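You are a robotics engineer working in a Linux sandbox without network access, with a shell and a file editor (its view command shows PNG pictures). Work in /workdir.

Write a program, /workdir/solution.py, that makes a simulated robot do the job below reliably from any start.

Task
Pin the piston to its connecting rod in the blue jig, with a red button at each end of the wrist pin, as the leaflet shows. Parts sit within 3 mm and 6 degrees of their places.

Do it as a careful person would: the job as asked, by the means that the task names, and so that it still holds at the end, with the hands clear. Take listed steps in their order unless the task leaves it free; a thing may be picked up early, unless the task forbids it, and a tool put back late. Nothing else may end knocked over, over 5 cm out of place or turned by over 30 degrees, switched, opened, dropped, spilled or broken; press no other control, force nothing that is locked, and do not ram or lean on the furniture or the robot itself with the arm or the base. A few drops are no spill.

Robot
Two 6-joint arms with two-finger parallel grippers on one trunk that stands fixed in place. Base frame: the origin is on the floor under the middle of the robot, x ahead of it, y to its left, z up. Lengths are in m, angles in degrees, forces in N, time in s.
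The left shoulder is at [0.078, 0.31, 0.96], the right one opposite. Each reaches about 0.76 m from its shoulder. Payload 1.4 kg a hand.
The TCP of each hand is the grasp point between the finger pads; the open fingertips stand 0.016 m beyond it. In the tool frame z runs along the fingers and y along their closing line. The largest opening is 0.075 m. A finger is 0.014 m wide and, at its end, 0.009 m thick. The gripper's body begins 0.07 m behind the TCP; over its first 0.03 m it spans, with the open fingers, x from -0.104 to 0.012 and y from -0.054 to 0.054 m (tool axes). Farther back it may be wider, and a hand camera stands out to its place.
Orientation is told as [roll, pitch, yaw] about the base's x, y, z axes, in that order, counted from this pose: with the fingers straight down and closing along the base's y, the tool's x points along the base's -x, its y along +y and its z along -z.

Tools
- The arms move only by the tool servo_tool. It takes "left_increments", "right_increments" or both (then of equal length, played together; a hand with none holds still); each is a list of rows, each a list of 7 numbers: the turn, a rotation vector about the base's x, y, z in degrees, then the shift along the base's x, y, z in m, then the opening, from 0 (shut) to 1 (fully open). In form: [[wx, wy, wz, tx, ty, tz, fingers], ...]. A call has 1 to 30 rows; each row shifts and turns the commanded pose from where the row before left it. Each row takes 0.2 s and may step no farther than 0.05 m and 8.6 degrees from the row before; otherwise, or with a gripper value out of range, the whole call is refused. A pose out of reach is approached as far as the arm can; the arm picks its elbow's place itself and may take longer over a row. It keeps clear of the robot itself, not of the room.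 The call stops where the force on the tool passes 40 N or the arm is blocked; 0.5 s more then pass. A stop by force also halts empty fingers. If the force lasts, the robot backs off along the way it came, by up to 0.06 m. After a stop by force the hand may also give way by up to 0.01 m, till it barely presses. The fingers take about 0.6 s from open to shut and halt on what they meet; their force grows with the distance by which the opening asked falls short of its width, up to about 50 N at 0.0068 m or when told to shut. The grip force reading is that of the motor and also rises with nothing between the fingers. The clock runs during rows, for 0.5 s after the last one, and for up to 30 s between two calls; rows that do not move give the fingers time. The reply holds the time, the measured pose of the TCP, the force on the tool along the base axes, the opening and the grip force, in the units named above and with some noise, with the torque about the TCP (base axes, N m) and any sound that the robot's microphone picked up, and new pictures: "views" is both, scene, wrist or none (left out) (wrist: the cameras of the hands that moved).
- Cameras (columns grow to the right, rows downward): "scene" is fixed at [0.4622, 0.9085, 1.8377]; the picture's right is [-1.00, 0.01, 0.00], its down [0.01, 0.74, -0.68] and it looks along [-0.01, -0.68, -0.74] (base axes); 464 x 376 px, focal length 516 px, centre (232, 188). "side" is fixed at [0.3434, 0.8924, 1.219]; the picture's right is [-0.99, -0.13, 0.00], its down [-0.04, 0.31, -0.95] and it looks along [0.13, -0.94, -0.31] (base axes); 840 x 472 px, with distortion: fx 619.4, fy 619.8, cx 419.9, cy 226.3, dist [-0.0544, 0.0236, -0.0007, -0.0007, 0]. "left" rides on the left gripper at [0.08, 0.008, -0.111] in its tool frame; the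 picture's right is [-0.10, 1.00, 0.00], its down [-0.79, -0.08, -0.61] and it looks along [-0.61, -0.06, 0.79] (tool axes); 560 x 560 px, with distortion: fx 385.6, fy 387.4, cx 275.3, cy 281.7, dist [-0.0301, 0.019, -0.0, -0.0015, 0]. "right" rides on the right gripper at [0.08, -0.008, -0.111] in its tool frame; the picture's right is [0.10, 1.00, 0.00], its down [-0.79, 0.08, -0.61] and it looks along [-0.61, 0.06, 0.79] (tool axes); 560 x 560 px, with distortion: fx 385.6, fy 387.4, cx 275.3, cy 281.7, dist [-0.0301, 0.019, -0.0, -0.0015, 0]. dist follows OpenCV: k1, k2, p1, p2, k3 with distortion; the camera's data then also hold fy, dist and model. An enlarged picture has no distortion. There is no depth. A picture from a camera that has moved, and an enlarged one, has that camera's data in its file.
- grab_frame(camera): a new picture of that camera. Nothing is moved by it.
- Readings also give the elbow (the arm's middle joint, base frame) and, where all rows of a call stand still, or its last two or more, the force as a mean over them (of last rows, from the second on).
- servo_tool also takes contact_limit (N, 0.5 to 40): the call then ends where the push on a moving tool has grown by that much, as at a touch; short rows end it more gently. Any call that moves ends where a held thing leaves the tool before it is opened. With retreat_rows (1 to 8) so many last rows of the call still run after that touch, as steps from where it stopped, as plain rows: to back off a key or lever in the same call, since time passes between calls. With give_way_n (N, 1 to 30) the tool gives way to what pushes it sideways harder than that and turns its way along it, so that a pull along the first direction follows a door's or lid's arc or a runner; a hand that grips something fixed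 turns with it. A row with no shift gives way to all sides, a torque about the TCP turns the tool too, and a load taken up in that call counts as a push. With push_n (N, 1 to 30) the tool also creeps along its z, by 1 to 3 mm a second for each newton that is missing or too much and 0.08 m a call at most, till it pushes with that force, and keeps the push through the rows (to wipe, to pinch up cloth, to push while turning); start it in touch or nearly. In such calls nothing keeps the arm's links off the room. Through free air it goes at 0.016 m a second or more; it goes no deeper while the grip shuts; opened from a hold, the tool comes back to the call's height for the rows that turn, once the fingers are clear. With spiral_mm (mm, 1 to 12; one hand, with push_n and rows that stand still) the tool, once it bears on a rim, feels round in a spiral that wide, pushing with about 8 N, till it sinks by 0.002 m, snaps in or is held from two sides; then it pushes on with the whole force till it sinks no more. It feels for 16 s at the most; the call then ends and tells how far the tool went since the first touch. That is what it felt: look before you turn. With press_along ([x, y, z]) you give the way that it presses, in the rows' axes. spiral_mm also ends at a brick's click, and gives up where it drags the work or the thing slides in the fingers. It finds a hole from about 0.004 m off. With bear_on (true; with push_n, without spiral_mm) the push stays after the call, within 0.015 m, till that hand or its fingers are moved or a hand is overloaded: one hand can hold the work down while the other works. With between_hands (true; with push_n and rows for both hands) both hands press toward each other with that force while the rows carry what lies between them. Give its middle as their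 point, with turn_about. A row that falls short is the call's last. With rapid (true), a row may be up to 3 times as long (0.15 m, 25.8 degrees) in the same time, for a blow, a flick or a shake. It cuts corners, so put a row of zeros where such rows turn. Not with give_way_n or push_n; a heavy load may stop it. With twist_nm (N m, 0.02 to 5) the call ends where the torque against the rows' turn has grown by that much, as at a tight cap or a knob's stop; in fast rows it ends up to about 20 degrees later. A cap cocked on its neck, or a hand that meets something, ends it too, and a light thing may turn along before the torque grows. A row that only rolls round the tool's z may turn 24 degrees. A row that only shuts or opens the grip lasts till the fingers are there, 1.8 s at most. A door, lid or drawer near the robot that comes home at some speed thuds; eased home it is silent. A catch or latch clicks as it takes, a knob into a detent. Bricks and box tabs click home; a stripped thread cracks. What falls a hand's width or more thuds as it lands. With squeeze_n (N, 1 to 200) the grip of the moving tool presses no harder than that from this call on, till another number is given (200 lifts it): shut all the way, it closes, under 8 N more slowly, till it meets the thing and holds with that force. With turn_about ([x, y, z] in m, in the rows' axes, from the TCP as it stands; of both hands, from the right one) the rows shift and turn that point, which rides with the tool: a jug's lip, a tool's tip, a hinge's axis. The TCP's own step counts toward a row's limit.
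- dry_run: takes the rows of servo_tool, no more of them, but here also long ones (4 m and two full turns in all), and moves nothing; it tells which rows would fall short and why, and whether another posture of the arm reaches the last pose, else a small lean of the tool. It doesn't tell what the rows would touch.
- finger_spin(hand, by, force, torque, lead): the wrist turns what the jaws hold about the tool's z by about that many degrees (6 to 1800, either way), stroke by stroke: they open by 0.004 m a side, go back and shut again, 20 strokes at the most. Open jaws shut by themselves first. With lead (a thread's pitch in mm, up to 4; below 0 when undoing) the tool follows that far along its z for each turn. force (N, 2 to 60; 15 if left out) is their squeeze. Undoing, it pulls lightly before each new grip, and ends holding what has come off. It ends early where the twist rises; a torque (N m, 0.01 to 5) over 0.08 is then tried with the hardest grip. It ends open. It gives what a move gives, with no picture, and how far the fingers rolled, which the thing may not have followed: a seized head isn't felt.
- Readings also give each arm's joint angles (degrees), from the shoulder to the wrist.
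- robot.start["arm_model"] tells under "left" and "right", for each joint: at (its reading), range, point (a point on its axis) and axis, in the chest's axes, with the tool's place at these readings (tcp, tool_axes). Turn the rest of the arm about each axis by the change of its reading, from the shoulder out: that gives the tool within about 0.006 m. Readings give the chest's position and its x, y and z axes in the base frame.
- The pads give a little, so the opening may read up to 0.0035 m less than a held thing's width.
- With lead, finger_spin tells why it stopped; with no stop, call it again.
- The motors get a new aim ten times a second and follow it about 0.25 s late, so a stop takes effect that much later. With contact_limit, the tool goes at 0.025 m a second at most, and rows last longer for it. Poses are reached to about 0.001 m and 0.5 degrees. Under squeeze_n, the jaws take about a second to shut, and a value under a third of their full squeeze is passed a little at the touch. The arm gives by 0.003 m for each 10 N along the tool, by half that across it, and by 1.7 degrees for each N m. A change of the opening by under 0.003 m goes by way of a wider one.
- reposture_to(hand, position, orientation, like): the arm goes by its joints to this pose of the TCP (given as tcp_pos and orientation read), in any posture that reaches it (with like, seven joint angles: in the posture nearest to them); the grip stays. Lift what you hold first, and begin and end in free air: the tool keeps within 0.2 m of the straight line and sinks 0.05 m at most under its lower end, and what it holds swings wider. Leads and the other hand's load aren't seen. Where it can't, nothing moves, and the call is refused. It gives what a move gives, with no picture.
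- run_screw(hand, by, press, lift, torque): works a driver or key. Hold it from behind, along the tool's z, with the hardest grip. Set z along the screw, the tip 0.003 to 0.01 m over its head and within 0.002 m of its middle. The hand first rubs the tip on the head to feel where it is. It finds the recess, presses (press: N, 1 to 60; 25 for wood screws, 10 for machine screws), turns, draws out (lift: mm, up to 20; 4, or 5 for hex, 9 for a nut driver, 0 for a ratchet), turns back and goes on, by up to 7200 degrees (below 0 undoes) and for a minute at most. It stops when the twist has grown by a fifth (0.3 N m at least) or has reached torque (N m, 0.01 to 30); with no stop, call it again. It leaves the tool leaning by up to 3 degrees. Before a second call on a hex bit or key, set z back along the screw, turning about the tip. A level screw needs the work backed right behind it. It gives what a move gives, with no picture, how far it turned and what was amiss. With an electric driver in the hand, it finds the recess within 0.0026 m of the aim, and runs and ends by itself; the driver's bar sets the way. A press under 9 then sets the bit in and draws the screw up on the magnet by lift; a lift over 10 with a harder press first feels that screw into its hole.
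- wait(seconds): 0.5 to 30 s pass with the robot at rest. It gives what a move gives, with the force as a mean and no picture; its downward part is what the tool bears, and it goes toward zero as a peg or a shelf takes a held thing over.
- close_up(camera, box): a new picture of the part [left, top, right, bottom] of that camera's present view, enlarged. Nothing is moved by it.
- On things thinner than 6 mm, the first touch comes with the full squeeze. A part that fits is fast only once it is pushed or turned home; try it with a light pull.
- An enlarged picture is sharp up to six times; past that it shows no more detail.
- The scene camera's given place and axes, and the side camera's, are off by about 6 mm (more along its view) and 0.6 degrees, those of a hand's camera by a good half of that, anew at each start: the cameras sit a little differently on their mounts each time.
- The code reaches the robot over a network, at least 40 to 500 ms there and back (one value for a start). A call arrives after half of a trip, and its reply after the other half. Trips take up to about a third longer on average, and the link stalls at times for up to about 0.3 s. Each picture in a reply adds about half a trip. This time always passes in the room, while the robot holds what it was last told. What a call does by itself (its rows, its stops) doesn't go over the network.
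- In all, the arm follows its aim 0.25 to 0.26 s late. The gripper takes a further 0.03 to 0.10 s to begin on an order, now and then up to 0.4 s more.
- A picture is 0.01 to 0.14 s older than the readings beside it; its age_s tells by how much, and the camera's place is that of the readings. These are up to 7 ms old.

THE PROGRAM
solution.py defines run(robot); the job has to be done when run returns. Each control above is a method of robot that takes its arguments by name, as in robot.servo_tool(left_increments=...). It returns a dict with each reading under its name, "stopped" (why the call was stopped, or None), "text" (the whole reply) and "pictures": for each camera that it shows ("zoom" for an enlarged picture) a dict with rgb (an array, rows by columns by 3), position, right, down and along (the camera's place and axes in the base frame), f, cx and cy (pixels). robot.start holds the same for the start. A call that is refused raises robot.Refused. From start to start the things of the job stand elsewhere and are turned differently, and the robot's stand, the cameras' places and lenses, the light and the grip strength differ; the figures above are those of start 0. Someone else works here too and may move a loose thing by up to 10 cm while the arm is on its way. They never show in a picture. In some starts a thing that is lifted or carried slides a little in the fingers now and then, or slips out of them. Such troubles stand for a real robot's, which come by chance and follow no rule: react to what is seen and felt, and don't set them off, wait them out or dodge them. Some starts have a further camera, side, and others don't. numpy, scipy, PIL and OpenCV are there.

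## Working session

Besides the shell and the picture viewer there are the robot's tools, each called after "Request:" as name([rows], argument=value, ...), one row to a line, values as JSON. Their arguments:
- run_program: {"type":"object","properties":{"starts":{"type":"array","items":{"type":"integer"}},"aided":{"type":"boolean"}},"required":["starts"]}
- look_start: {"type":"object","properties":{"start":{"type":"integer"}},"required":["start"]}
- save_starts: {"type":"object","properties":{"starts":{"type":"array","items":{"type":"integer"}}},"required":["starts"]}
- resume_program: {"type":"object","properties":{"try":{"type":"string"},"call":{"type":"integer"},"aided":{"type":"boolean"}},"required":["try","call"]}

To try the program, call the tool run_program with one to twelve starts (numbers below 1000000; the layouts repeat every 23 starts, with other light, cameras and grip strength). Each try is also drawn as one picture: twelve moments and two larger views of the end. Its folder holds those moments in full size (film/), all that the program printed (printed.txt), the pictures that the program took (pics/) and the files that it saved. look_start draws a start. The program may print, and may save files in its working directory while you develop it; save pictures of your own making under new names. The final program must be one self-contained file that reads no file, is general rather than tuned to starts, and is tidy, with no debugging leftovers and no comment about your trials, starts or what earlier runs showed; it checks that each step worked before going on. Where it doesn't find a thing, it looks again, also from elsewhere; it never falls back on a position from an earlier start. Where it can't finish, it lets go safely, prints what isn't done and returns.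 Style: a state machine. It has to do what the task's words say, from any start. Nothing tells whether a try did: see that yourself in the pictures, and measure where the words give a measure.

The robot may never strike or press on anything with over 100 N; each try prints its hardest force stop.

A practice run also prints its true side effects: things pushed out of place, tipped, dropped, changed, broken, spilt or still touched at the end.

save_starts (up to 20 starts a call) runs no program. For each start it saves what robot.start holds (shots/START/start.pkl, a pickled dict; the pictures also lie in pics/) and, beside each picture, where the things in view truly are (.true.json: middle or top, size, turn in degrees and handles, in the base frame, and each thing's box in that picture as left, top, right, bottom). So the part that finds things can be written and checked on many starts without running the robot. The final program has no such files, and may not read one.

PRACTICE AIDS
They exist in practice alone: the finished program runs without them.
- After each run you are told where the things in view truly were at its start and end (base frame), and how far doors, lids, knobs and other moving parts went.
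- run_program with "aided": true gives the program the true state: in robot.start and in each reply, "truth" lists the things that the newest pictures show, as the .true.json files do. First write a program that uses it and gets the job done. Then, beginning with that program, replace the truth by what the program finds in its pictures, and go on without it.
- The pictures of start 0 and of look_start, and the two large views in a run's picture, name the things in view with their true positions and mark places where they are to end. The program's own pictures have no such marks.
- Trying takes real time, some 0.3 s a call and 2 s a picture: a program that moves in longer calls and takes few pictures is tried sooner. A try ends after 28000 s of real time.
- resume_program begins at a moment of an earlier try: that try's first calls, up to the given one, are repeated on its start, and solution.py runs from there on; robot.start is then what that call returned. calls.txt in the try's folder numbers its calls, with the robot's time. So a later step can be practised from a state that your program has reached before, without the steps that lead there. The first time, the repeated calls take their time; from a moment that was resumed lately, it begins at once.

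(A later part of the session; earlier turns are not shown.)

```bash
cd /workdir; cat src/30_fit.py src/35_find.py
```

```text
# ---------------------------------------------------------------- pictures

class Node:
    """A pose told in its parent's frame, and the shape that rides on it."""

    def __init__(self, value, shape=None, parent=None):
        self.value, self.shape, self.parent, self.owner = value, shape, parent, self

    @property
    def local(self):
        return self.owner.value

    def under(self, parent):
        """A node with another parent that goes on sharing this one's value."""
        twin = copy.copy(self)
        twin.parent = parent
        return twin

    @property
    def T(self):
        return self.local if self.parent is None else self.parent.T @ self.local

    @property
    def p(self):
        return self.T[:3, 3]

    def chain(self):
        return [self] + ([] if self.parent is None else self.parent.chain())

    def step(self, change):
        self.value = moved(self.value, change)

    def towards(self, value):
        return gap(self.value, value)

    def slopes(self, points, directions):
        """How far points that ride on this node go along the directions for each part of a step."""
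        axes = np.eye(3) if self.parent is None else self.parent.T[:3, :3]
        return np.hstack([directions @ axes, np.cross(points - self.p, directions) @ axes])

    def frozen(self):
        return Node(self.T, self.shape)

    def distance(self, points):
        return self.shape.distance(apply(inv(self.T), points))

    def hides(self, points, eye, skin=None):
        back = inv(self.T)
        return self.shape.hides(apply(back, points), apply(back, eye), self.shape.skin if skin is None else skin)


def ramp(x, zero, one):
    return np.clip((x - zero) / (one - zero), 0, 1)


def remembered(method):
    def recall(self, key):
        if (method, key) not in self.memory:
            self.memory[method, key] = method(self, key).astype(np.float16)
        return self.memory[method, key]
    return recall


class View:
    """An undistorted picture, the node of the camera that took it, and the arms that stood in its way."""

    def __init__(self, picture, camera, screens=(), tint=None, zone=(np.zeros(3), np.inf)):
        self.camera, self.screens, self.rgb = camera, list(screens), np.ascontiguousarray(picture['rgb'])
        self.zone = zone  # the ball within which edges are matched
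        if tint is not None:
            self.tint = tint
        self.f, self.centre = picture['f'], np.array([picture['cx'], picture['cy']]) - 0.5
        if 'dist' in picture:
            K = np.array([[self.f, 0, self.centre[0]], [0, picture['fy'], self.centre[1]], [0, 0, 1]])
            square = K.copy()
            square[1, 1] = self.f
            self.rgb = cv2.undistort(self.rgb, K, np.array(picture['dist'], float), None, square)
        self.size = np.array(self.rgb.shape[1::-1])
        self.memory, self.unexplained = {}, np.ones(self.rgb.shape[:2], np.float32)

    def without(self, bodies):
        """The same view with the edges of known bodies muted."""
        twin = copy.copy(self)
        twin.memory, twin.unexplained = {}, self.unexplained.copy()
        for body in bodies:
            outline = Outline(self, body, bodies, 1000)
            for pixel in np.rint(outline.pixels).astype(int).tolist():
                cv2.circle(twin.unexplained, pixel, round(4 * outline.grain), 0, -1)
        return twin

    def project(self, points):
        q = apply(inv(self.camera.T), points)
        return self.centre + self.f * q[..., :2] / np.maximum(q[..., 2:], 1e-3)

    def slopes(self, points, directions):
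        """How the points' pixels move along directions of the picture as the points move."""
        C = self.camera.T
        q = apply(inv(C), points)
        depth = np.maximum(q[:, 2:], 1e-3)
        return np.c_[directions, -(directions * q[:, :2] / depth).sum(1)] * self.f / depth @ C[:3, :3].T

    def inside(self, pixels, margin=3):
        return ((pixels >= margin) & (pixels <= self.size - 1 - margin)).all(-1)

    def sees(self, points, screens=()):
        seen = self.inside(self.project(points))
        for screen in (*self.screens, *screens):
            if seen.any():
                seen[seen] = ~screen.hides(points[seen], self.camera.p)
        return seen

    def smooth(self, scale, rows=slice(None), columns=slice(None)):
        return cv2.GaussianBlur(self.rgb[rows, columns].astype(np.float32), (0, 0), 0.6 * scale)

    def sample(self, image, pixels):
        cells = np.clip(np.rint(pixels), 0, self.size - 1).astype(int)
        return image[cells[..., 1], cells[..., 0]].astype(np.float32)

    def tint(self):
        """The camera's colour cast, read from the grey gripper at the foot of a hand's picture."""
        w, h = self.size
        patch = np.log(self.smooth(2)[-h // 7:, w // 3:2 * w // 3] + 8)
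        return np.median(-np.diff(patch).reshape(-1, 2), axis=0)

    @remembered
    def colour(self, name):
        """For each pixel, how well it has the named colour."""
        light = np.log(self.smooth(2) + 8)
        a, b = np.moveaxis(-np.diff(light) - self.tint, 2, 0)
        if name == 'red':
            return ramp(a - np.maximum(b, 0), 0.15, 0.35)
        if name == 'blue':
            return ramp(a + b, -0.15, -0.3)
        if name == 'grey':
            return ramp(a + b, 0.29, 0.21) * ramp(a + b, -0.3, -0.15) * ramp(abs(a), 0.22, 0.13)
        if name == 'wood':
            return ramp(np.hypot(a - 0.125, b - 0.2), 0.11, 0.07)
        bright = ramp(light[..., 1] - np.median(light[..., 1]), -0.8, -0.5)
        return bright * ramp(a + b, -0.25, -0.1) * ramp(a, 0.3, 0.22) * ramp(b, 0.5, 0.38)

    @remembered
    def edges(self, level):
        """For each of eight directions, how near each cell of level x level pixels is to an edge across it."""
        small = cv2.resize(self.smooth(max(level, 1.5)), None, fx=1 / level, fy=1 / level, interpolation=cv2.INTER_AREA)
        gx, gy = (colour_step(cv2.Sobel(small, -1, *d) / 4, 2 * small) for d in ((1, 0), (0, 1)))
        xx, xy, yy = (gx * gx).sum(2), (gx * gy).sum(2), (gy * gy).sum(2)
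        power, facing = xx + yy, np.arctan2(2 * xy, xx - yy)
        strength = power / (power + (0.05 * level ** 0.5) ** 2) * cv2.resize(self.unexplained, power.shape[::-1], interpolation=cv2.INTER_AREA)
        maps = []
        for k in range(8):
            m = (strength * np.maximum(np.cos(facing - k * np.pi / 4), 0) ** 1.5).astype(np.float32)
            maps.append(cv2.GaussianBlur(m, (0, 0), 0.7) - 0.8 * cv2.GaussianBlur(m, (0, 0), 5))
        return np.array(maps) / 0.5

    def evidence(self, level, pixels, normals):
        maps = self.edges(level)
        k = np.rint(np.arctan2(normals[..., 1], normals[..., 0]) * 8 / np.pi).astype(np.int32) % 8
        u, v = (np.clip((pixels[..., i] + 0.5) / level, 0, maps.shape[2 - i] - 1).astype(np.int32) for i in (0, 1))
        return maps.ravel()[(k * maps.shape[1] + v) * maps.shape[2] + u].astype(np.float32)


def colour_step(difference, total):
    """A change of colour relative to the brightness, with a change of hue counting more than one of shade."""
    step = difference / (total + 50) * 2
    grey = step.mean(-1, keepdims=True)
    return np.concatenate([grey, 1.15 * (step - grey)], -1)


class Outline:
    """Evenly spaced points on those edges of a body that a view can see."""

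    def __init__(self, view, body, screens=(), most=300):
        self.view, self.body = view, body
        S, T, eye = body.shape, body.T, view.camera.p
        chosen = S.facing(apply(inv(T), eye))
        ends = view.project(apply(T, np.stack([S.a[chosen], S.b[chosen]])))
        length = np.minimum(np.linalg.norm(ends[1] - ends[0], axis=1), 1500) + 1e-9
        total = np.cumsum(length)
        spacing = max(3, total[-1] / (6 * most))
        marks = np.arange(spacing / 2, total[-1], spacing)
        k = np.searchsorted(total, marks)
        edge, part = chosen[k], 1 - (total[k] - marks) / length[k]
        local = S.a[edge] + part[:, None] * (S.b - S.a)[edge]
        world = apply(T, local)
        keep = np.flatnonzero(view.inside(view.project(world)) & (np.linalg.norm(world - view.zone[0], axis=1) < view.zone[1]))
        share = len(keep) / max(len(world), 1)
        keep = keep[::1 + len(keep) // (2 * most)]
        keep = keep[~body.hides(world[keep], eye, 0.15 * MM)]
        exposed = len(keep)
        for screen in (*view.screens, *screens):
            if screen is not body:
                keep = keep[~screen.hides(world[keep], eye)]
        self.share = share * len(keep) / max(exposed, 1)
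        self.edge, self.part, self.local = edge[keep], part[keep], local[keep]
        self.pixels = view.project(world[keep])
        self.normal = unit((ends[1] - ends[0])[k[keep]])[:, ::-1] * [1, -1]
        self.grain = max(1.0, 0.4 * MM * view.f / np.linalg.norm(apply(T, S.middle) - eye))

    def __len__(self):
        return len(self.local)

    @property
    def points(self):
        return apply(self.body.T, self.local)

    def search(self, reach):
        """Find the picture's strongest edges within reach (pixels) across each point."""
        scale = 1 if reach <= 6 else 2 if reach <= 18 else 4
        n = int(np.ceil(reach / scale)) + 2
        offsets = np.arange(-n, n + 1) * float(scale)
        line = self.pixels[:, None] + offsets[:, None] * self.normal[:, None]
        along = scale * self.normal[:, None, ::-1] * [1, -1]
        low, high = np.maximum(self.pixels.min(0) - reach - 6 * scale, 0).astype(int), (self.pixels.max(0) + reach + 7 * scale).astype(int)
        patch = self.view.smooth(scale, slice(low[1], high[1]), slice(low[0], high[0]))
        colour = sum(cv2.remap(patch, (line - low + k * along).astype(np.float32), None, cv2.INTER_LINEAR,
                               borderMode=cv2.BORDER_REPLICATE) for k in (-1.5, 0, 1.5)) / 3
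        g = np.linalg.norm(colour_step(colour[:, 2:] - colour[:, :-2], colour[:, 2:] + colour[:, :-2]), axis=2)
        left, mid, right = g[:, :-2], g[:, 1:-1], g[:, 2:]
        peak = np.where((mid > left) & (mid >= right) & (mid > 0.025), mid, 0)
        best = np.argsort(-peak, 1)[:, :5]
        shift = 0.5 * (left - right) / np.minimum(left - 2 * mid + right, -1e-9)
        strength = np.take_along_axis(peak, best, 1)
        self.found = np.take_along_axis(offsets[2:-2] + scale * np.clip(shift, -0.5, 0.5), best, 1)
        self.strength = strength ** 2 / (strength ** 2 + 0.07 ** 2) * np.sqrt(strength / (strength[:, :1] + 1e-9))

    def misfit(self, width):
        """Each point's distance from the edge found for it, and its weight."""
        miss = self.found - ((self.view.project(self.points) - self.pixels) * self.normal).sum(1)[:, None]
        odds = self.strength * np.exp(-0.5 * (miss / width) ** 2)
        total = odds.sum(1)
        return (odds * miss).sum(1) / (total + 1e-9), total / (total + 0.15)

    def agreement(self):
        """The share of the points that lie on an edge of the picture."""
        return float(self.misfit(0.9 * self.grain)[1].mean())


def agreement(outlines, doubt=0.0):
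    shares = np.array([o.share for o in outlines])
    return float(shares @ [o.agreement() for o in outlines] / (shares.sum() + doubt)) if outlines else 0.0


# ---------------------------------------------------------------- what is known

class Belief:
    """A set of nodes with their joint covariance, corrected by laying shapes on the edges of pictures."""

    def __init__(self):
        self.nodes, self.P = [], np.zeros((0, 0))
        self.random = np.random.default_rng(0)

    def rows(self, node):
        i = self.nodes.index(node)
        return slice(6 * i, 6 * i + 6)

    def reset(self, node, cov):
        if node not in self.nodes:
            self.nodes.append(node)
            self.P = np.pad(self.P, (0, 6))
        self.loosen(node, cov, keep=0)

    def loosen(self, node, cov, keep=1.0):
        rows = self.rows(node)
        self.P[rows] *= keep
        self.P[:, rows] *= keep
        self.P[rows, rows] += cov

    def drop(self, node):
        if node in self.nodes:
            self.P = np.delete(np.delete(self.P, self.rows(node), 0), self.rows(node), 1)
            self.nodes.remove(node)

    def save(self):
        return [node.value for node in self.nodes], self.P.copy()

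    def extended(self, saved):
        """A saved state together with the nodes that have been added since."""
        values, P = self.save()
        P[:len(saved[1]), :len(saved[1])] = saved[1]
        return saved[0] + values[len(saved[0]):], P

    def restore(self, saved):
        self.P = saved[1].copy()
        for node, value in zip(self.nodes, saved[0]):
            node.value = value

    def slopes(self, body, observer, points, directions):
        """How far points of a body go along the directions, as seen from the observer, with each unknown."""
        J = np.zeros((len(points), len(self.P)))
        for sign, start in ((1, body), (-1, observer)):
            for node in start.chain():
                if node.owner in self.nodes:
                    J[:, self.rows(node.owner)] += sign * node.slopes(points, directions)
        return J

    def pixel_slopes(self, outline, directions):
        points = outline.points
        return self.slopes(outline.body, outline.view.camera, points, outline.view.slopes(points, directions))

    def shift(self, change):
        for node, step in zip(self.nodes, change.reshape(-1, 6)):
            node.step(step)

    def seed(self, outlines):
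        """Try many states within the uncertainty and go to the one whose outlines meet most edges."""
        root = np.linalg.cholesky(self.P)
        thin = [slice(None, None, 1 + len(o) // 90) for o in outlines]
        moves = [np.stack([self.pixel_slopes(o, np.tile(d, (len(o), 1)))[t] @ root for d in np.eye(2)], 1)
                 for o, t in zip(outlines, thin)]
        stacked = np.concatenate(moves).reshape(-1, len(root))
        _, sizes, modes = np.linalg.svd(stacked, full_matrices=False)
        sizes, modes = sizes[:8] / np.sqrt(len(stacked) / 2), modes[:8]
        if sizes[0] < 1.5 * min(o.grain for o in outlines):
            return
        guesses, width = np.zeros((1, len(modes))), np.full(len(modes), 1.2)
        for count in (4000, 2000, 1000):
            level = int(np.clip(np.ceil((width * sizes).max() / 5), 2, 6))
            trials = guesses[self.random.integers(len(guesses), size=count)] + self.random.normal(0, width, (count, len(modes)))
            score = -0.003 * (trials ** 2).sum(1)
            for o, t, move in zip(outlines, thin, moves):
                pixels = o.pixels[t] + np.einsum('kn,pcn->kpc', trials, move @ modes.T, optimize=True)
                score += o.view.evidence(level, pixels, o.normal[t]).mean(1) / len(outlines)
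            guesses, width = trials[np.argsort(-score)[:12]], np.minimum(0.5 * width, 0.8 * level / sizes)
        self.shift(root @ modes.T @ guesses[0])

    def align(self, body, observer, T):
        """Go to the likeliest state in which the observer has the body at T."""
        corners = np.repeat(0.1 * np.eye(3), 3, 0)
        for _ in range(4):
            J = self.slopes(body, observer, apply(body.T, corners), np.tile(np.eye(3), (3, 1)))
            miss = (apply(observer.T @ T, corners[::3]) - apply(body.T, corners[::3])).ravel()
            self.shift(self.P @ J.T @ np.linalg.solve(J @ self.P @ J.T + (0.5 * MM) ** 2 * np.eye(9), miss))

    def fit(self, views, bodies, screens=(), reaches=(9, 5, 3), prior=None):
        """Correct the state till the bodies' edges lie on those of the views; returns their outlines.

        With prior, a saved state, the present one is only the place to start from."""
        def outlines(most):
            return [o for o in (Outline(view, body, screens, most) for view in views for body in bodies) if len(o) >= 8]

        means, P = prior or self.save()
        H = info = np.linalg.inv(P)
        seen = [] if prior else outlines(150)
        if seen:
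            self.seed(seen)
        for reach in reaches:
            seen = outlines(300 if reach == reaches[-1] else 150)
            for o in seen:
                o.search(reach * o.grain)
            slopes = [self.pixel_slopes(o, o.normal) for o in seen]
            for width in np.maximum(reach * np.array([0.45, 0.35, 0.27, 0.2]), 0.8):
                H, g = info.copy(), info @ np.concatenate([n.towards(m) for n, m in zip(self.nodes, means)])
                for o, J in zip(seen, slopes):
                    miss, weight = o.misfit(width * o.grain)
                    weight = weight / (o.grain ** 2 * (0.3 + 0.5 * width ** 2) * max(1, len(o) / 60))
                    H += J.T @ (J * weight[:, None])
                    g += J.T @ (weight * miss)
                self.shift(np.linalg.solve(H, g))
        self.P = np.linalg.inv(H)
        self.P = (self.P + self.P.T) / 2
        return seen


# ---------------------------------------------------------------- finding things

class Kind:
    """A sort of thing: how it looks and how it can rest on a level surface.

    Twins are the turns that leave it unchanged, lookalikes those that leave much of its outline unchanged."""

    def __init__(self, name, shape, colour, probes, rests, pitch, twins=(np.eye(3),), lookalikes=(), levels=(), weight=0.0, balance=0.0):
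        self.name, self.shape, self.colour, self.pitch = name, shape, colour, pitch * MM
        self.levels, self.weight, self.balance = levels, weight, balance * MM * X
        self.probes = np.array(probes, float) * MM
        self.rests = np.array([turn(Z, yaw) @ R for R, yaws in rests for yaw in yaws])
        self.heights = np.array([self.height(R) for R in self.rests])
        self.twins, self.lookalikes = np.array([pose(R=R) for R in twins]), [pose(R=R) for R in lookalikes]
        self.alike = np.einsum('aij,bik,tkj->abt', self.rests, self.rests, np.array(twins), optimize=True).max(2) > 2.8
        self.template = functools.cache(self.template)

    def height(self, R):
        return -(self.shape.corners @ R[2]).min()

    def template(self, key, count=56):
        """Points on the edges that show from the direction key, and the edges' directions."""
        S, sight = self.shape, unit(np.array(key, float))
        camera = Node(pose(S.middle + 0.4 * sight, swing(Z, -sight)))
        blank = {'rgb': np.empty((1200, 1200, 0)), 'f': 800, 'cx': 600, 'cy': 600}
        outline = Outline(View(blank, camera), Node(pose(), S), most=3 * count)
        chosen, room = [], np.full(len(outline), np.inf)
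        for _ in range(count):
            chosen.append(np.argmax(np.minimum(room, 999) * np.where(S.drawn[outline.edge], 0.7, 1)))
            room = np.minimum(room, np.linalg.norm(outline.pixels - outline.pixels[chosen[-1]], axis=1))
        return outline.local[chosen], unit(S.b - S.a)[outline.edge[chosen]]


def match_tile(view, kind, cells):
    """How well each way of resting on each of some neighbouring cells fits the view's edges and colours."""
    middle, lift = cells.mean(0), kind.heights[:, None, None] * Z
    sight = unit(view.camera.p - middle - lift[:, 0] - kind.rests @ kind.shape.middle)
    keys = np.rint(5 * np.einsum('kij,ki->kj', kind.rests, sight)).astype(int)
    points, tangents = np.array([kind.template(tuple(key)) for key in keys]).swapaxes(0, 1) @ kind.rests.swapaxes(1, 2)
    pixels = view.project(middle + lift + points)
    normals = (view.project(middle + lift + points + MM * tangents) - pixels)[..., ::-1] * [1, -1]
    probes = view.project(middle + lift + kind.probes @ kind.rests.swapaxes(1, 2))
    anchor = middle + kind.heights.mean() * Z
    centre, places = view.project(anchor), view.project(cells - middle + anchor)
    depth = (cells - middle + anchor - view.camera.p) @ view.camera.T[:3, 2]
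    level = int(np.clip(np.rint(0.65 * kind.pitch * view.f / depth.mean()), 2, 8))

    def carried(template):
        scale = (depth.mean() / depth).astype(np.float32)[:, None, None, None]
        return places.astype(np.float32)[:, None, None] + scale * (template - centre).astype(np.float32)

    return view.evidence(level, carried(pixels), normals).mean(2) + 0.4 * view.sample(view.colour(kind.colour), carried(probes)).mean(2)


def halo(view, kind, centres):
    """How much of its own colour would surround a thing at each of these places."""
    around = ring(circle(1.3 * kind.shape.radius, 12), 0) @ view.camera.T[:3, :3].T
    return view.sample(view.colour(kind.colour), view.project(centres[:, None] + around)).mean(1)


def candidates(views, kind, cells, screens):
    """Resting poses on the cells (points on the surfaces that things may lie on), the likeliest first."""
    core, views = cells + kind.heights.mean() * Z, [view.without(screens) for view in views]
    seen = np.array([view.sees(core, screens) for view in views])
    tones = np.array([view.sample(view.colour(kind.colour), view.project(core)) for view in views])
    likely = (seen * tones).sum(0) > 0.3 * np.maximum(seen.sum(0), 1)
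    if kind.colour == 'red':
        halos = np.array([halo(view, kind, core[likely]) for view in views])
        likely[likely] = (seen[:, likely] * halos).sum(0) < 0.25 * seen[:, likely].sum(0)
    cells, seen = cells[likely], seen[:, likely]
    tiles = np.unique(np.floor(cells[:, :2] / 0.06), axis=0, return_inverse=True)[1].ravel()
    score = np.zeros((len(cells), len(kind.rests)))
    for tile in range(tiles.max(initial=-1) + 1):
        inside = np.flatnonzero(tiles == tile)
        weight = np.full(len(inside), 0.6)
        for i in np.argsort(-seen[:, inside].mean(1) + 0.5 * np.array([np.linalg.norm(v.camera.p - cells[inside[0]]) for v in views]))[:4]:
            shown = seen[i, inside]
            if shown.any():
                score[inside[shown]] += match_tile(views[i], kind, cells[inside[shown]])
                weight += shown
        score[inside] /= weight[:, None]
    while score.max(initial=0) > 0:
        i, rest = np.unravel_index(score.argmax(), score.shape)
        yield pose(cells[i] + kind.heights[rest] * Z, kind.rests[rest])
        apart = np.linalg.norm(cells - cells[i], axis=1)
        score[np.ix_(apart < 1.9 * kind.pitch, kind.alike[rest])] = 0
        score[apart < 0.04] -= 0.01


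def hue(views, body, kind, screens):
    """The share of the body's probe points that show its colour."""
    points = apply(body.T, kind.probes)
    values = np.concatenate([view.sample(view.colour(kind.colour), view.project(points[view.sees(points, screens)])) for view in views])
    return float(values.mean()) if len(values) else 0.0


def find(views, kind, cells, screens=(), doubt=spread([4, 4, 3], 6), count=16):
    """The quality and the pose of the best match for a thing of this kind. The cameras are taken as right."""
    def match(T):
        body, belief = Node(T, kind.shape), Belief()
        belief.reset(body, doubt)
        near = sorted(views, key=lambda v: np.linalg.norm(v.camera.p - body.p) - v.sees(apply(T, kind.probes), screens).mean())[:4]
        outlines = belief.fit(near, [body], screens)
        return agreement(outlines, 0.2) * min(1, 0.5 + hue(near, body, kind, screens)), body.T

    best = 0.0, None
    for tried, T in enumerate(itertools.islice(candidates(views, kind, cells, screens), count)):
        if best[0] > 0.72 - 0.01 * tried:
            break
        best = max(best, match(T), key=lambda found: found[0])
    others = [match(best[1] @ other) for other in kind.lookalikes if 0.3 < best[0] < 0.68]
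    return max([best] + others, key=lambda found: found[0])


def lattice(low, high, pitch, z):
    axes = [np.arange(a, b + pitch / 2, pitch) for a, b in zip(low, high)]
    return np.stack(np.meshgrid(*axes, [z], indexing='ij'), -1).reshape(-1, 3)


def yaws(period, step):
    return np.arange(0, period, step)


FLAT, FLIP = np.eye(3), turn(X, 180)
ROUND = [turn(Z, spin) @ R for R in (FLAT, FLIP) for spin in yaws(360, 15)]
JIG = Kind('jig', jig_shape(), 'blue', [(x, y, 12) for x in (10, 45, 80) for y in (-45, 45)] + [(x, y, 50) for x in (130, 205) for y in (-30, 30)],
           [(FLAT, yaws(360, 5))], 10, levels=(12.2, 51.4))
CRADLE = Kind('cradle', cradle_shape(), 'grey', [(x, y, 8) for x in (-36, 20) for y in (-48, 0, 48)], [(FLAT, yaws(360, 6))], 6, levels=(9,))
STRIP = Kind('strip', strip_shape(), 'grey', [(x, y, 8) for x in (-52, -20, 20, 52) for y in (-11, 11)], [(FLAT, yaws(180, 5))], 5, levels=(7.6,))
PISTON = Kind('piston', piston_shape(), 'grey', [(x, *yz) for x in (-30, 5) for yz in circle(35, 4)],
              [(turn(X, roll), yaws(360, 12)) for roll in yaws(180, 18)] + [(turn(Y, tilt), yaws(180, 12)) for tilt in (-90, 90)],
              8, [FLAT, FLIP], [turn(X, roll) for roll in yaws(180, 20)[1:]], weight=4.8, balance=-16)
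ROD = Kind('rod', rod_shape(), 'grey', [(x, 0, 7) for x in (22, 45, 70, 95, 110)] + [(145, y, 12) for y in (-36, 36)],
           [(FLAT, yaws(360, 4))], 6, [FLAT, FLIP], weight=5.6, balance=105)
PIN = Kind('pin', plug_shape(11.7, 31.5, 1.5, 7.5), 'mirror', [(0, 0, z) for z in (-24, -12, 0, 12, 24)], [(FLAT, [0]), (turn(Y, 90), yaws(180, 10))], 4, ROUND, weight=1.2)
BUTTON = Kind('button', plug_shape(11.6, 9, 1.2, 2.5), 'red', [(*xy, 0) for xy in circle(7, 4)],
              [(FLAT, [0]), (turn(Y, 90), yaws(180, 15)), (turn(Y, 27), yaws(360, 30))], 3, ROUND, weight=0.15)
```

```bash
cd /workdir; cat src/40_kin.py src/45_arm.py
```

```text
# ---------------------------------------------------------------- kinematics

class Chain:
    """The six live joints of an arm: a turret, three parallel hinges and two crossed wrist axes."""

    def __init__(self, start, side):
        model = start['arm_model'][side]
        limits = np.radians(model['range'])
        self.live = np.flatnonzero(limits[:, 1] > limits[:, 0])
        self.limits = limits[self.live]
        chest = pose(start['chest position'], np.array(start['chest axes']).T)
        self.points = apply(chest, np.array(model['point'])[self.live])
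        self.axes = unit(np.array(model['axis'])[self.live] @ chest[:3, :3].T)
        self.tool = chest @ pose(model['tcp'], square_up(np.array(model['tool_axes']).T))
        self.tool, self.points, self.axes = self.forward(-np.radians(model['at'])[self.live])
        self.axes = np.round(self.axes)
        self.points[1:, 1] = self.points[0, 1]
        self.points[4:] = self.points[5]
        self.wrist = apply(inv(self.tool), self.points[5])

    def forward(self, q):
        """The tool's pose and each joint's point and axis."""
        T, points, axes = np.eye(4), [], []
        for point, axis, a in zip(self.points, self.axes, q):
            points.append(apply(T, point))
            axes.append(T[:3, :3] @ axis)
            R = cv2.Rodrigues(axis * a)[0]
            T = T @ pose(point - R @ point, R)
        return T @ self.tool, np.array(points), np.array(axes)

    def inverse(self, T, offsets=0.0):
        """Joint readings for one or many poses, and their margin: degrees from a limit, or steps of 2.2 mm from full stretch."""
        wrist = T[..., :3, :3] @ self.wrist + T[..., :3, 3]
        out = wrist - self.points[0]
        yaw = np.arctan2(out[..., 1], out[..., 0])
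        back = Rotation.from_rotvec(-np.multiply.outer(yaw.ravel(), Z)).as_matrix().reshape(*yaw.shape, 3, 3)
        R, roll = back @ T[..., :3, :3] @ self.tool[:3, :3].T, self.axes[5]
        sign = np.cross(roll, self.axes[4])[2]
        v, u = sign * R @ roll, sign * roll @ R
        pitch = np.arctan2(-v[..., 0], -v[..., 2]) % (2 * np.pi)
        flat = (self.points - self.points[0]) @ [1j, 0, 1]
        upper, fore, hand = np.diff(flat[1:5])
        span = out[..., 2] + 1j * np.hypot(out[..., 0], out[..., 1]) - hand * np.exp(1j * pitch) - flat[1]
        bend = np.arccos(np.clip((abs(span) ** 2 - abs(upper) ** 2 - abs(fore) ** 2) / abs(2 * upper * fore), -1, 1))
        elbow = bend + np.angle(upper / fore)
        shoulder = np.angle(span / (upper + fore * np.exp(1j * elbow)))
        q = np.stack([yaw * self.axes[0, 2], shoulder, elbow, pitch - shoulder - elbow, np.arccos(np.clip(sign * v @ roll, -1, 1)),
                      np.arctan2(-u @ np.cross(roll, Z), u[..., 2])], -1) - offsets
        room = np.minimum(q - self.limits[:, 0], self.limits[:, 1] - q).min(-1)
        room = np.degrees(np.minimum(room, np.pi / 2 - abs(q[..., 4] - np.pi / 2) - 0.25))
        return q, np.minimum(room, (abs(upper) + abs(fore) - abs(span) - 3 * MM) / (2.2 * MM))


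class Joints(Node):
    """The tool's pose by the joint readings q and their unknown offsets."""

    def __init__(self, arm, parent):
        super().__init__(np.zeros(6), None, parent)
        self.q, self.forward = np.zeros(6), functools.lru_cache(maxsize=32)(arm.forward)

    @property
    def state(self):
        return self.forward(tuple(self.q + self.owner.value))

    @property
    def local(self):
        return self.state[0]

    def step(self, change):
        self.value = self.value + change

    def towards(self, value):
        return value - self.value

    def slopes(self, points, directions):
        base = self.parent.T
        places, axes = apply(base, self.state[1]), self.state[2] @ base[:3, :3].T
        return np.cross(points, directions) @ axes.T - directions @ np.cross(axes, places).T


# ---------------------------------------------------------------- an arm

PLAY = np.radians([0.18, 0.95, 0.49, 0.5, 0.36, 0.28])  # how far the aim has to lead a joint to overcome its friction
SHAKE = np.outer(np.linspace(2.3, 0.85, 12) * (-1) ** np.arange(12), PLAY * [1, 1, -1, -1, 1, 1])  # dies away in the middle of that play
LEVERS = np.array([0.55, 0.55, 0.55, 0.4, 0.35, 0.33])  # roughly how far the hand goes for each radian
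STIFFNESS = np.array([80, 80, 80, 10, 10, 10.0])  # N m per radian
SLACK = spread(1.3, 0.2)
FULL_OPENING = 75.0
DOWN = np.diag([-1.0, 1, -1])  # the tool's axes with the fingers straight down


def tool(p, course, lean):
    """A hand's pose: fingers down, then leaned (below 0: pointing ahead) and turned to a course."""
    return pose(p, turn(Z, course) @ turn(Y, lean) @ DOWN)


def camera_pose(picture):
    return pose(picture['position'], square_up(np.c_[picture['right'], picture['down'], picture['along']]))


def string(a, b, radius, count):
    return np.c_[np.linspace(a, b, count), np.full(count, radius)]


@functools.lru_cache(maxsize=32)
def hand_balls(width):
    """Points and balls on the gripper, its camera and the wrist, in the tool frame."""
    h, balls = width / 2, []
    for z in (16, 11, 5.7, -1, -9, -18, -27, -36, -46, -54, -61):
        back, inner, outer = (np.interp(z, (-61, -46, 5.7, 16), row) for row in ((-98, -94, -33, -9), (2, 2, 0.5, 0), (26, 26, 9, 9)))
        balls += [(x, g * (h + y), z, 0) for g in (1, -1) for y in (inner, outer) for x in np.linspace(back, 6.5, 2 + int(-back / 16))]
    balls += [(x, y, -62, 7) for x in np.linspace(-92, 4, 7) for y in np.linspace(-h - 16, h + 16, 5)]
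    balls += [(x, y, -85, 16) for x in np.linspace(-90, -2, 5) for y in (-40, 0, 40)]
    return np.vstack([balls, string((20, 0, -118), (70, 0, -118), 7, 5), string((88, -8, -118), (88, 8, -118), 16, 2),
                      string((-44, 0, -120), (-44, 0, -185), 34, 3)]) * MM


class Arm:
    """One arm: where its hand truly is, and how to move it despite its soft, sticky joints."""

    def __init__(self, robot, belief, side):
        self.robot, self.belief, self.side, self.chain = robot, belief, side, Chain(robot.start, side)
        self.base = Node(pose())
        self.joints = Joints(self.chain, self.base)
        self.hand = Node(pose(), None, self.joints)
        self.camera = Node(pose(), None, self.hand)
        belief.reset(self.base, spread(2.5, 0.2))
        belief.reset(self.joints, np.diag(np.radians([0.7, 1.2, 1.8, 2, 1.8, 2]) ** 2))
        belief.reset(self.hand, SLACK)
        belief.reset(self.camera, spread(3, 0.45))
        self.held, self.bearing, self.tint, self.mount, self.samples = None, False, None, pose(), 0
        self.read(robot.start)
        self.read_picture(robot.start['pictures'][side])
        self.camera.value = self.mount
        self.aim, self.bias, self.opening = self.q, np.zeros(6), FULL_OPENING

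    @property
    def q(self):
        return self.joints.q

    @property
    def touching(self):
        return abs(self.force[2] + (self.held.kind.weight if self.bearing else 0)) > 2.8 or np.linalg.norm(self.force[:2]) > 12

    def read(self, reply):
        self.width, self.force = reply[self.side + '_width'] / MM, np.array(reply[self.side + '_contact_force'])
        self.leaning = any(self.side in line and 'leant' in line for line in reply.get('text', '').splitlines())
        self.hand.shape = hand_shape(round(2 * self.width) / 2)
        self.fresh, self.free = True, False
        R = Rotation.from_euler('xyz', reply[self.side + '_orientation'], degrees=True).as_matrix()
        self.arrive(self.chain.inverse(pose(reply[self.side + '_tcp_pos'], R @ DOWN))[0])

    def read_picture(self, picture):
        """The camera's place in a picture tells the joints' positions with less noise than the readings do."""
        camera = camera_pose(picture)
        if self.fresh:
            self.fresh, self.samples = False, self.samples + 1
            self.mount = moved(self.mount, gap(self.mount, inv(self.chain.forward(self.q)[0]) @ camera) / self.samples)
        q = self.chain.inverse(camera @ inv(self.mount))[0]
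        self.learn(self.q - q)
        self.arrive(q)

    def learn(self, miss):
        """Let the aim lead the joints by more where they have stayed short of it in free air."""
        if self.free:
            excess = self.bias + 0.8 * miss
            self.bias = np.clip(excess, -0.008, 0.008)
            self.aim = self.aim - (excess - self.bias)

    def arrive(self, q):
        """The farther the joints have gone, the less is known of how the arm and its load hang."""
        keep, self.joints.q = np.exp(-abs(q - self.q).sum() / 0.5), q
        self.hand.value = moved(pose(), keep * gap(pose(), self.hand.value))
        load = 1 + self.held.kind.weight / 2 if self.held else 1
        self.belief.loosen(self.hand, (1 - keep ** 2) * load * SLACK + spread(0.15, 0.025), keep)
        self.belief.loosen(self.joints, (1 - keep ** 2) * np.radians(0.06) ** 2 * np.eye(6))
        self.belief.loosen(self.camera, spread(0.03, 0.005))
        if self.held:
            self.belief.loosen(self.held, (1 - keep ** 2) * hinged(spread([2, 0.1, 2], [0.4, 2, 0.4]), self.held.value[:3, 3]))

    def solve(self, T):
        """The joint readings that put the hand at T, and their margin (degrees)."""
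        return self.chain.inverse(inv(self.base.T) @ T @ inv(self.hand.value), self.joints.value)

    def pose_at(self, q):
        return self.base.T @ self.chain.forward(q + self.joints.value)[0] @ self.hand.value

    def link_balls(self, q):
        points = apply(self.base.T, self.chain.forward(q + self.joints.value)[1])
        return np.vstack([string(points[1], points[2], 0.05, 5)[1:], string(points[2], points[3], 0.045, 6), string(points[3], points[4], 0.042, 3)])

    def balls(self, q, width=None):
        balls = hand_balls(round(self.width if width is None else width))
        return np.vstack([np.c_[apply(self.pose_at(q), balls[:, :3]), balls[:, 3]], self.link_balls(q)])

    def give(self, q, force, point):
        """How far the aim has to lead the joints to exert a force at a point of the tool frame."""
        T, points, axes = self.chain.forward(q + self.joints.value)
        return np.cross(axes, apply(T, point) - points) @ force / STIFFNESS

    def lead(self, q):
        """The lead at which the joints would rest at q without friction."""
        if not self.bearing:
            return self.bias
        return self.bias + self.give(q, self.held.kind.weight * Z, apply(self.held.value, self.held.kind.balance))

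    def drive(self, aims, opening=None):
        self.opening = self.opening if opening is None else opening
        aims = np.clip(aims, *(self.chain.limits + np.radians([1, -1])).T)
        poses, rows = [self.chain.forward(q)[0] for q in (self.aim, *aims)], []
        for step in map(gap, poses, poses[1:]):
            parts = 1 + int(max(np.linalg.norm(step[:3]) / 0.048, np.linalg.norm(step[3:]) / 0.145))
            rows += [[*np.degrees(step[3:] / parts).tolist(), *(step[:3] / parts).tolist(), float(self.opening / FULL_OPENING)]] * parts
        for last in range(len(rows) % 30 or 30, len(rows) + 1, 30):
            reply = self.robot.servo_tool(**{self.side + '_increments': rows[max(last - 30, 0):last]}, give_way_n=30)
            self.read(reply)
            if reply['stopped'] or 'out of reach' in reply['text']:
                self.aim = self.q + (self.bias if reply['stopped'] else self.lead(self.q))
                raise Setback(f"the {self.side} arm was stopped: {reply['stopped'] or 'out of reach'}")
        self.aim = aims[-1]

    def follow(self, stations, pace=30.0, opening=None, force=None, point=(0, 0, 0)):
        """Go smoothly through joint positions at up to pace mm a row, and shake off the joints' friction at the end.

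        With a force the hand is expected to touch something, and presses on it at a point of the tool frame."""
        stations = np.array([self.q, *stations])
        marks = np.r_[0, np.cumsum(np.linalg.norm(np.diff(stations, axis=0) * LEVERS, axis=1) + 1e-9)]
        part = np.linspace(0, 1, 3 + int(1.5 * marks[-1] / (pace * MM)))
        path = np.stack([np.interp(marks[-1] * part ** 2 * (3 - 2 * part), marks, joint) for joint in stations.T], 1)
        push = 0 if force is None else self.give(path[-1], np.asarray(force, float), point)
        way, aims = np.zeros(6), []
        for last, q in zip(path, path[1:]):
            way = np.clip(way + (q - last) / np.radians(0.3), -1, 1)
            aims.append(q + self.lead(q) + way * PLAY)
        rest = path[-1] + self.lead(path[-1]) + push
        self.drive([*aims, *(rest + SHAKE), rest], opening)
        miss = path[-1] - self.q
        if self.leaning or force is None and self.touching and np.linalg.norm(miss * LEVERS) > 0.025:
            self.drive(aims[len(aims) // 2:][::-1])
            raise Setback(f'the {self.side} arm has met something')
        self.free = force is None and not self.touching
        self.learn(miss)

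    def nudge(self, T, force=None, point=(0, 0, 0)):
        """A short, exact move of the hand to T."""
        q, margin = self.solve(T)
        if margin < 0:
            raise Setback(f'the {self.side} arm cannot reach its aim')
        self.follow([q], 8, force=force, point=point)

    def press(self, force, point=(0, 0, 0)):
        """Exert a force from where the hand stands."""
        self.follow([self.q], force=force, point=point)

    def set_fingers(self, width):
        """Work the fingers while the arm stays as it is."""
        self.drive([self.q + self.lead(self.q) + 0.03 * (-1) ** k * PLAY for k in range(8)], width)
```

```bash
cd /workdir; cat src/50_world.py
```

```text
# ---------------------------------------------------------------- the workplace

TABLE = 0.73
REGION = np.array([(0.2, -0.55), (0.8, 0.6)])  # the part of the table that the arms can touch
REACH = 0.69
PLINTH = (0.16, 0.93)  # front and top of the plate on which the arms stand
CELL = 0.01
SURVEYS = [[(0.36, 0.18, 1.02, -25, -28), (0.47, 0.28, 0.975, -80, -21), (0.34, 0.07, 0.99, 35, -22), (0.26, 0.11, 1.0, -20, 0),
            (0.28, 0.26, 1.02, 0, -12)],
           [(0.40, 0.10, 1.00, -15, -20), (0.42, 0.33, 1.00, -60, -15), (0.38, 0.14, 0.99, 55, -15), (0.27, 0.08, 0.98, -10, -5),
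            (0.27, 0.36, 1.0, -10, 0)]]
REST = (0.24, 0.33, 1.01, 0, -12)  # these are the left hand's; the right hand's are their mirror images


def stance(arm, x, y, z, course, lean):
    g = 1 if arm.side == 'left' else -1
    return tool((x, g * y, z), g * course, lean)


def level(T, z=TABLE):
    return pose([*T[:2, 3], z], turn(Z, heading(T[:3, 0])))


class Thing(Node):
    def __init__(self, kind, T):
        super().__init__(T, kind.shape)
        self.kind, self.fitted, self.missing = kind, False, False
        self.shown = self.quality = 0.0

    @property
    def doubtful(self):
        """Whether the last views show enough of its place, and too little of it there."""
        return self.shown > 0.25 and self.quality < (0.66 if self.kind.lookalikes and not self.fitted else 0.6 if self.parent else 0.42)


class Ground:
    """Where the table is bare, and how far each place is from things that are not known by name."""

    def __init__(self, views, things):
        self.size = np.rint((REGION[1] - REGION[0]) / CELL).astype(int) + 1
        cells = lattice(*REGION, CELL, TABLE)
        seen = np.array([view.sees(cells, things) for view in views])
        self.bare = (seen & self.wood(views, cells)).any(0).reshape(self.size)
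        self.bare = ndimage.binary_opening(self.bare, np.ones((2, 2)))
        covered = self.footprints(things)
        self.bare |= covered
        on_table = self.footprint(cells[ndimage.binary_opening(self.bare, iterations=2).ravel()])
        solid = seen.any(0).reshape(self.size) & ~self.bare & ~ndimage.binary_dilation(covered) & np.maximum.accumulate(on_table, 0)
        solid = ndimage.binary_opening(solid, np.ones((2, 2)))
        self.open = on_table.any(1, keepdims=True) & np.maximum.accumulate(self.bare[::-1], 0)[::-1]
        self.clutter = ndimage.binary_dilation(ndimage.binary_opening(solid, np.ones((3, 3))))
        self.covered = seen.any(0).reshape(self.size) & ~self.bare
        depth, layers = ndimage.distance_transform_edt(solid), []
        for k in range(32):
            points = cells[solid.ravel()] + k * CELL * Z
            solid[solid] = ~(np.array([view.sees(points) for view in views]) & self.wood(views, points)).any(0)
            layers.append(solid & (k < 10 + 1.5 * depth))
        self.wall = REGION[0, 1] + CELL * ((self.bare.sum(0) > 5).argmax() - 0.5)
        self.room = (ndimage.distance_transform_edt(~np.stack(layers, 2)) - 0.5) * CELL

    @staticmethod
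    def wood(views, points):
        return np.array([view.sample(view.colour('wood'), view.project(points)) > 0.5 for view in views])

    def index(self, points):
        return np.moveaxis((points - [*REGION[0], TABLE]) / CELL, -1, 0)

    def footprint(self, points):
        mask = np.zeros(self.size, np.uint8)
        return cv2.fillConvexPoly(mask, cv2.convexHull(np.rint(self.index(points)[1::-1].T).astype(np.int32)), 1) > 0

    def footprints(self, things):
        return np.any([self.footprint(apply(t.T, t.shape.corners)) for t in things], 0)

    def read(self, grid, points):
        return ndimage.map_coordinates(grid.astype(float), self.index(points)[:grid.ndim], order=1, mode='nearest')

    def distance(self, points):
        """How far the points are from clutter, from the wall at the table's right end and from the plinth."""
        return np.min([self.read(self.room, points), points[:, 1] - self.wall, (points[:, ::2] - PLINTH).max(1)], 0)


class World:
    """The arms and the things on the table, kept up to date with the hands' cameras."""

    def __init__(self, robot):
        self.robot, self.belief = robot, Belief()
        self.arms = [Arm(robot, self.belief, side) for side in ('left', 'right')]
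        self.things, self.ground = [], None

    def other(self, arm):
        return self.arms[arm is self.arms[0]]

    def all(self, kind):
        return [thing for thing in self.things if thing.kind is kind]

    @property
    def jig(self):
        return self.all(JIG)[0]

    def add(self, kind, T):
        thing = Thing(kind, T)
        self.things.append(thing)
        self.set_down(thing, T)
        return thing

    def set_down(self, thing, T, doubt=spread([8, 8, 3], 5)):
        thing.parent, thing.value = None, level(T) if thing.kind.levels else T
        self.belief.reset(thing, spread([30, 30, 0.2], [0.05, 0.05, 10]) if thing.kind.levels else doubt)

    def take(self, arm, thing, seen, grip):
        """The fingers have shut on a thing that was seen at a pose, and have drawn it straight between them."""
        T, closing = inv(arm.hand.T) @ seen, grip[:3, 1]
        middle = apply(T, grip[:3, 3])
        R = swing(T[:3, :3] @ closing, Y) @ T[:3, :3]
        thing.parent, thing.value = arm.hand, pose(middle * [1, 0, 1] - R @ grip[:3, 3], R)
        self.belief.reset(thing, hinged(spread([2, 0.6, 2], [1.5, 4, 1.5]), thing.value[:3, 3]))
        arm.held, arm.bearing = thing, True

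    def doubt(self, part):
        """Allow for a part having slid in the fingers or been nudged."""
        for thing in self.things:
            if thing.parent is not None:
                self.belief.loosen(thing, hinged(spread([1, 0.15, 1], [0.4, 2, 0.4]), thing.value[:3, 3]))
            elif thing is part:
                self.belief.loosen(thing, spread([1.5, 1.5, 0.3], 1.5))
            elif thing.fitted:
                self.belief.loosen(thing, spread([0.3, 0.3, 0.1], 0.3))

    def forget(self, thing):
        self.things.remove(thing)
        self.belief.drop(thing)

    def picture(self, arm, focus=None, radius=0.085):
        """A view from the arm's camera, enlarged about a point if one is given."""
        other = self.other(arm)
        screens = [arm.hand, other.hand, Node(pose(), Balls(other.balls(other.q)[-23:] + [0, 0, 0, 0.004]))]
        if focus is None:
            picture = self.robot.grab_frame(camera=arm.side)['pictures'][arm.side]
            arm.read_picture(picture)
            return View(picture, arm.camera, screens, arm.tint)
        lens = self.robot.start['pictures'][arm.side]
        q, size = apply(inv(arm.camera.T), focus), np.array(lens['rgb'].shape[1::-1])
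        half = np.clip(lens['f'] * radius / q[2], size.min() / 10, size.min() / 2)
        centre = np.clip([lens['cx'], lens['cy']] + lens['f'] * q[:2] / q[2], half, size - half)
        box = np.rint([*(centre - half), *(centre + half)]).astype(int).tolist()
        picture = self.robot.close_up(camera=arm.side, box=box)['pictures']['zoom']
        arm.read_picture(picture)
        return View(picture, arm.camera, screens, arm.tint, (focus, 1.25 * radius))

    def cells(self, kind, others, low=REGION[0], high=REGION[1]):
        """The places between low and high where a thing of this kind could lie."""
        table = lattice(np.maximum(low, REGION[0]), np.minimum(high, REGION[1]), kind.pitch, TABLE)
        cells = [table]
        for stand in others if not kind.levels else ():
            near = table[np.linalg.norm(table - apply(stand.T, stand.shape.middle), axis=1) < stand.shape.radius]
            cells += [near[stand.distance(near + (z - 1) * MM * Z) < 0] + z * MM * Z for z in stand.kind.levels]
        cells = np.vstack(cells)
        for thing in others:
            core = cells + kind.heights.mean() * Z
            near = np.flatnonzero(np.linalg.norm(core - apply(thing.T, thing.shape.middle), axis=1) < thing.shape.radius)
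            cells = np.delete(cells, near[thing.distance(core[near]) < (-0.007 if thing.kind.levels else 0.004)], 0)
        around = cells[:, None] + ring(circle(min(kind.shape.radius, 0.06) + 0.012, 10), 0)
        ground = self.ground
        allowed = ground.open & ~ground.clutter if kind in (PIN, BUTTON) else ndimage.binary_dilation(ground.open, np.ones((1, 11)))
        within_reach = cdist(cells[:, :2], [arm.chain.points[0, :2] for arm in self.arms]).min(1) < REACH
        return cells[within_reach & (ground.read(ground.covered, around).mean(1) < 0.6) & (ground.read(allowed, cells) > 0.5)]

    # ------------------------------------------------------------ the survey

    def snapshot(self, arm):
        """A view that stays valid when the arm has moved on."""
        view = self.picture(arm)
        hand = Node(arm.hand.value, arm.hand.shape, arm.joints.under(arm.base))
        self.belief.reset(hand, SLACK)
        view.camera, view.screens = arm.camera.under(hand), [hand] + [screen.frozen() for screen in view.screens[1:]]
        if arm.tint is None:
            arm.tint = view.tint
            self.belief.fit([view], [hand])
        return view

    def sight_jig(self, views):
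        """Find the jig in single views, as the cameras' places are only roughly known at first."""
        belief, cells = self.belief, lattice(*REGION, JIG.pitch, TABLE)
        sights = [(quality, inv(view.camera.T) @ T, view) for view in views
                  for quality, T in [find([view], JIG, cells, doubt=spread([10, 10, 15], 3), count=2)] if quality]
        sights.sort(key=lambda sight: -sight[0])
        if not sights or sights[0][0] < 0.45:
            raise Setback('the jig was not seen')
        jig = self.add(JIG, sights[0][2].camera.T @ sights[0][1])
        prior = belief.save()
        for quality, T, view in sights:
            before, tries = belief.save(), []
            for aligned in (False, True):
                if aligned:
                    belief.align(jig, view.camera, T)
                tries.append((agreement(belief.fit([view], [jig], prior=before if aligned else None), 0.05), belief.save()))
                belief.restore(before)
                if tries[0][0] > max(quality, 0.6):
                    break
            belief.restore(max(tries + [(0.6, before)], key=lambda t: t[0])[1])
        belief.fit(views, [jig], prior=prior)
        return prior

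    def take_stock(self, views):
        """Find the things that are missing from the list in the views of a survey."""
        belief = self.belief
        if self.things:
            prior = belief.save()
            for view in views:
                self.correct([view])
            belief.P = prior[1]
            for thing in self.correct(views, prior):
                if not thing.fitted and thing.kind is not JIG:
                    self.forget(thing)
            prior = None
        else:
            prior = self.sight_jig(views)
        for kinds in ((STRIP, ROD, PISTON, CRADLE), (BUTTON, BUTTON, PIN)):
            self.ground = Ground(views, self.things)
            for kind in kinds:
                if len(self.all(kind)) < kinds.count(kind):
                    quality, T = find(views, kind, self.cells(kind, self.things), self.things)
                    if quality > 0.54:
                        self.add(kind, T)
            belief.fit(views, self.things, self.things, prior=prior and belief.extended(prior))
            prior = None
        self.ground = Ground(views, self.things)
        for view in views:
            belief.drop(view.screens[0])

    # ------------------------------------------------------------ keeping track

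    def correct(self, views, prior=None):
        """Fit all things to the views; returns those that are plainly not where they were thought to be."""
        belief, bodies, astray = self.belief, list(self.things), []
        before, hands = belief.save(), [arm.hand for arm in self.arms if arm.held]
        while True:
            if prior or len(views) == 1:
                outlines = belief.fit(views, bodies, self.things, prior=prior)
            else:
                for view in sorted(views, key=lambda view: any(view.camera.parent is thing.parent for thing in self.things)):
                    belief.fit([view], bodies + hands, self.things, reaches=(9, 4))
                outlines = belief.fit(views, bodies + hands, self.things, reaches=(5, 3), prior=before)
            for body in bodies:
                own = [o for o in outlines if o.body is body]
                body.shown, body.quality = sum(o.share for o in own), agreement(own)
                if body.parent:
                    body.quality = min([body.quality] + [o.agreement() + 0.05 for o in own if o.share > 0.3])
                body.missing &= body.quality < 0.6
            worst = min((b for b in bodies if b.doubtful), key=lambda b: b.quality - bool(b.parent), default=None)
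            if worst is None:
                return astray
            belief.restore(before)
            bodies.remove(worst)
            astray.append(worst)

    def refit(self, thing, views):
        """Try the ways in which a thing may have shifted on the spot or in the fingers; tells whether one fits."""
        belief, before, T, tries = self.belief, self.belief.save(), thing.value, []
        doubt, slips = spread(4, 7), [pose()]
        if thing.parent:
            down, doubt = -thing.parent.T[2, :3] * [1, 0, 1], hinged(spread([4, 0.5, 4], [2, 7, 2]), T[:3, 3])
            slips = [pose(slide * down, turn(Y, sag)) for sag in (0, 12, -12, 25, -25, 40, -40) for slide in (0, 0.009, 0.018)]
        guesses = [(T, 0 * doubt, 0.07)] + [(slip @ T, doubt, 0) for slip in slips]
        guesses += [(T @ other, doubt, 0) for other in thing.kind.lookalikes if not thing.fitted]
        for thing.value, doubt, head_start in guesses:
            belief.loosen(thing, doubt)
            quality = agreement(belief.fit(views, [thing], self.things), 0.05) + head_start
            tries.append((quality * (thing.kind is PIN or hue(views, thing, thing.kind, ()) > 0.4), belief.save()))
            belief.restore(before)
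            if tries[-1][0] > 0.72:
                break
        quality, state = max(tries, key=lambda t: t[0])
        belief.restore(state if quality > 0.53 else before)
        return quality > 0.53

    def retrace(self, thing, views):
        """Look for a thing that has moved, first close by and then farther off."""
        if self.refit(thing, views):
            return True
        if thing.parent or thing.fitted:
            return False
        others = [t for t in self.things if t is not thing]
        quality, T = find(views, thing.kind, self.cells(thing.kind, others, thing.p[:2] - 0.13, thing.p[:2] + 0.13), others)
        if quality < 0.52:
            return False
        self.set_down(thing, T)
        self.belief.fit(views, [thing], self.things)
        return True

    def likeliest(self, thing, poses, views):
        """Put a thing at that one of some poses which the views bear out best."""
        def support(T):
            thing.value = T
            outlines = [o for o in (Outline(view, thing, self.things) for view in views) if len(o) >= 8]
            for o in outlines:
                o.search(3 * o.grain)
            return sum(o.share * (o.agreement() - 0.5) for o in outlines)

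        self.set_down(thing, max(poses, key=support), spread([0.5, 0.5, 1.5], 1))

    def look(self, *views):
        """Bring the state up to date; returns the things that were not found."""
        before, astray = self.belief.save(), self.correct(views)
        if any(thing.parent or thing.kind is JIG for thing in astray):
            self.belief.restore(before)
            for arm in self.arms:
                self.belief.loosen(arm.hand, 9 * SLACK)
            for thing in self.things:
                self.belief.loosen(thing, spread([1.5, 1.5, 0.3], 0.3))
            astray = self.correct(views)
        for thing in astray:
            thing.missing = thing.kind is not JIG and not self.retrace(thing, views)
        return [thing for thing in astray if thing.missing]
```

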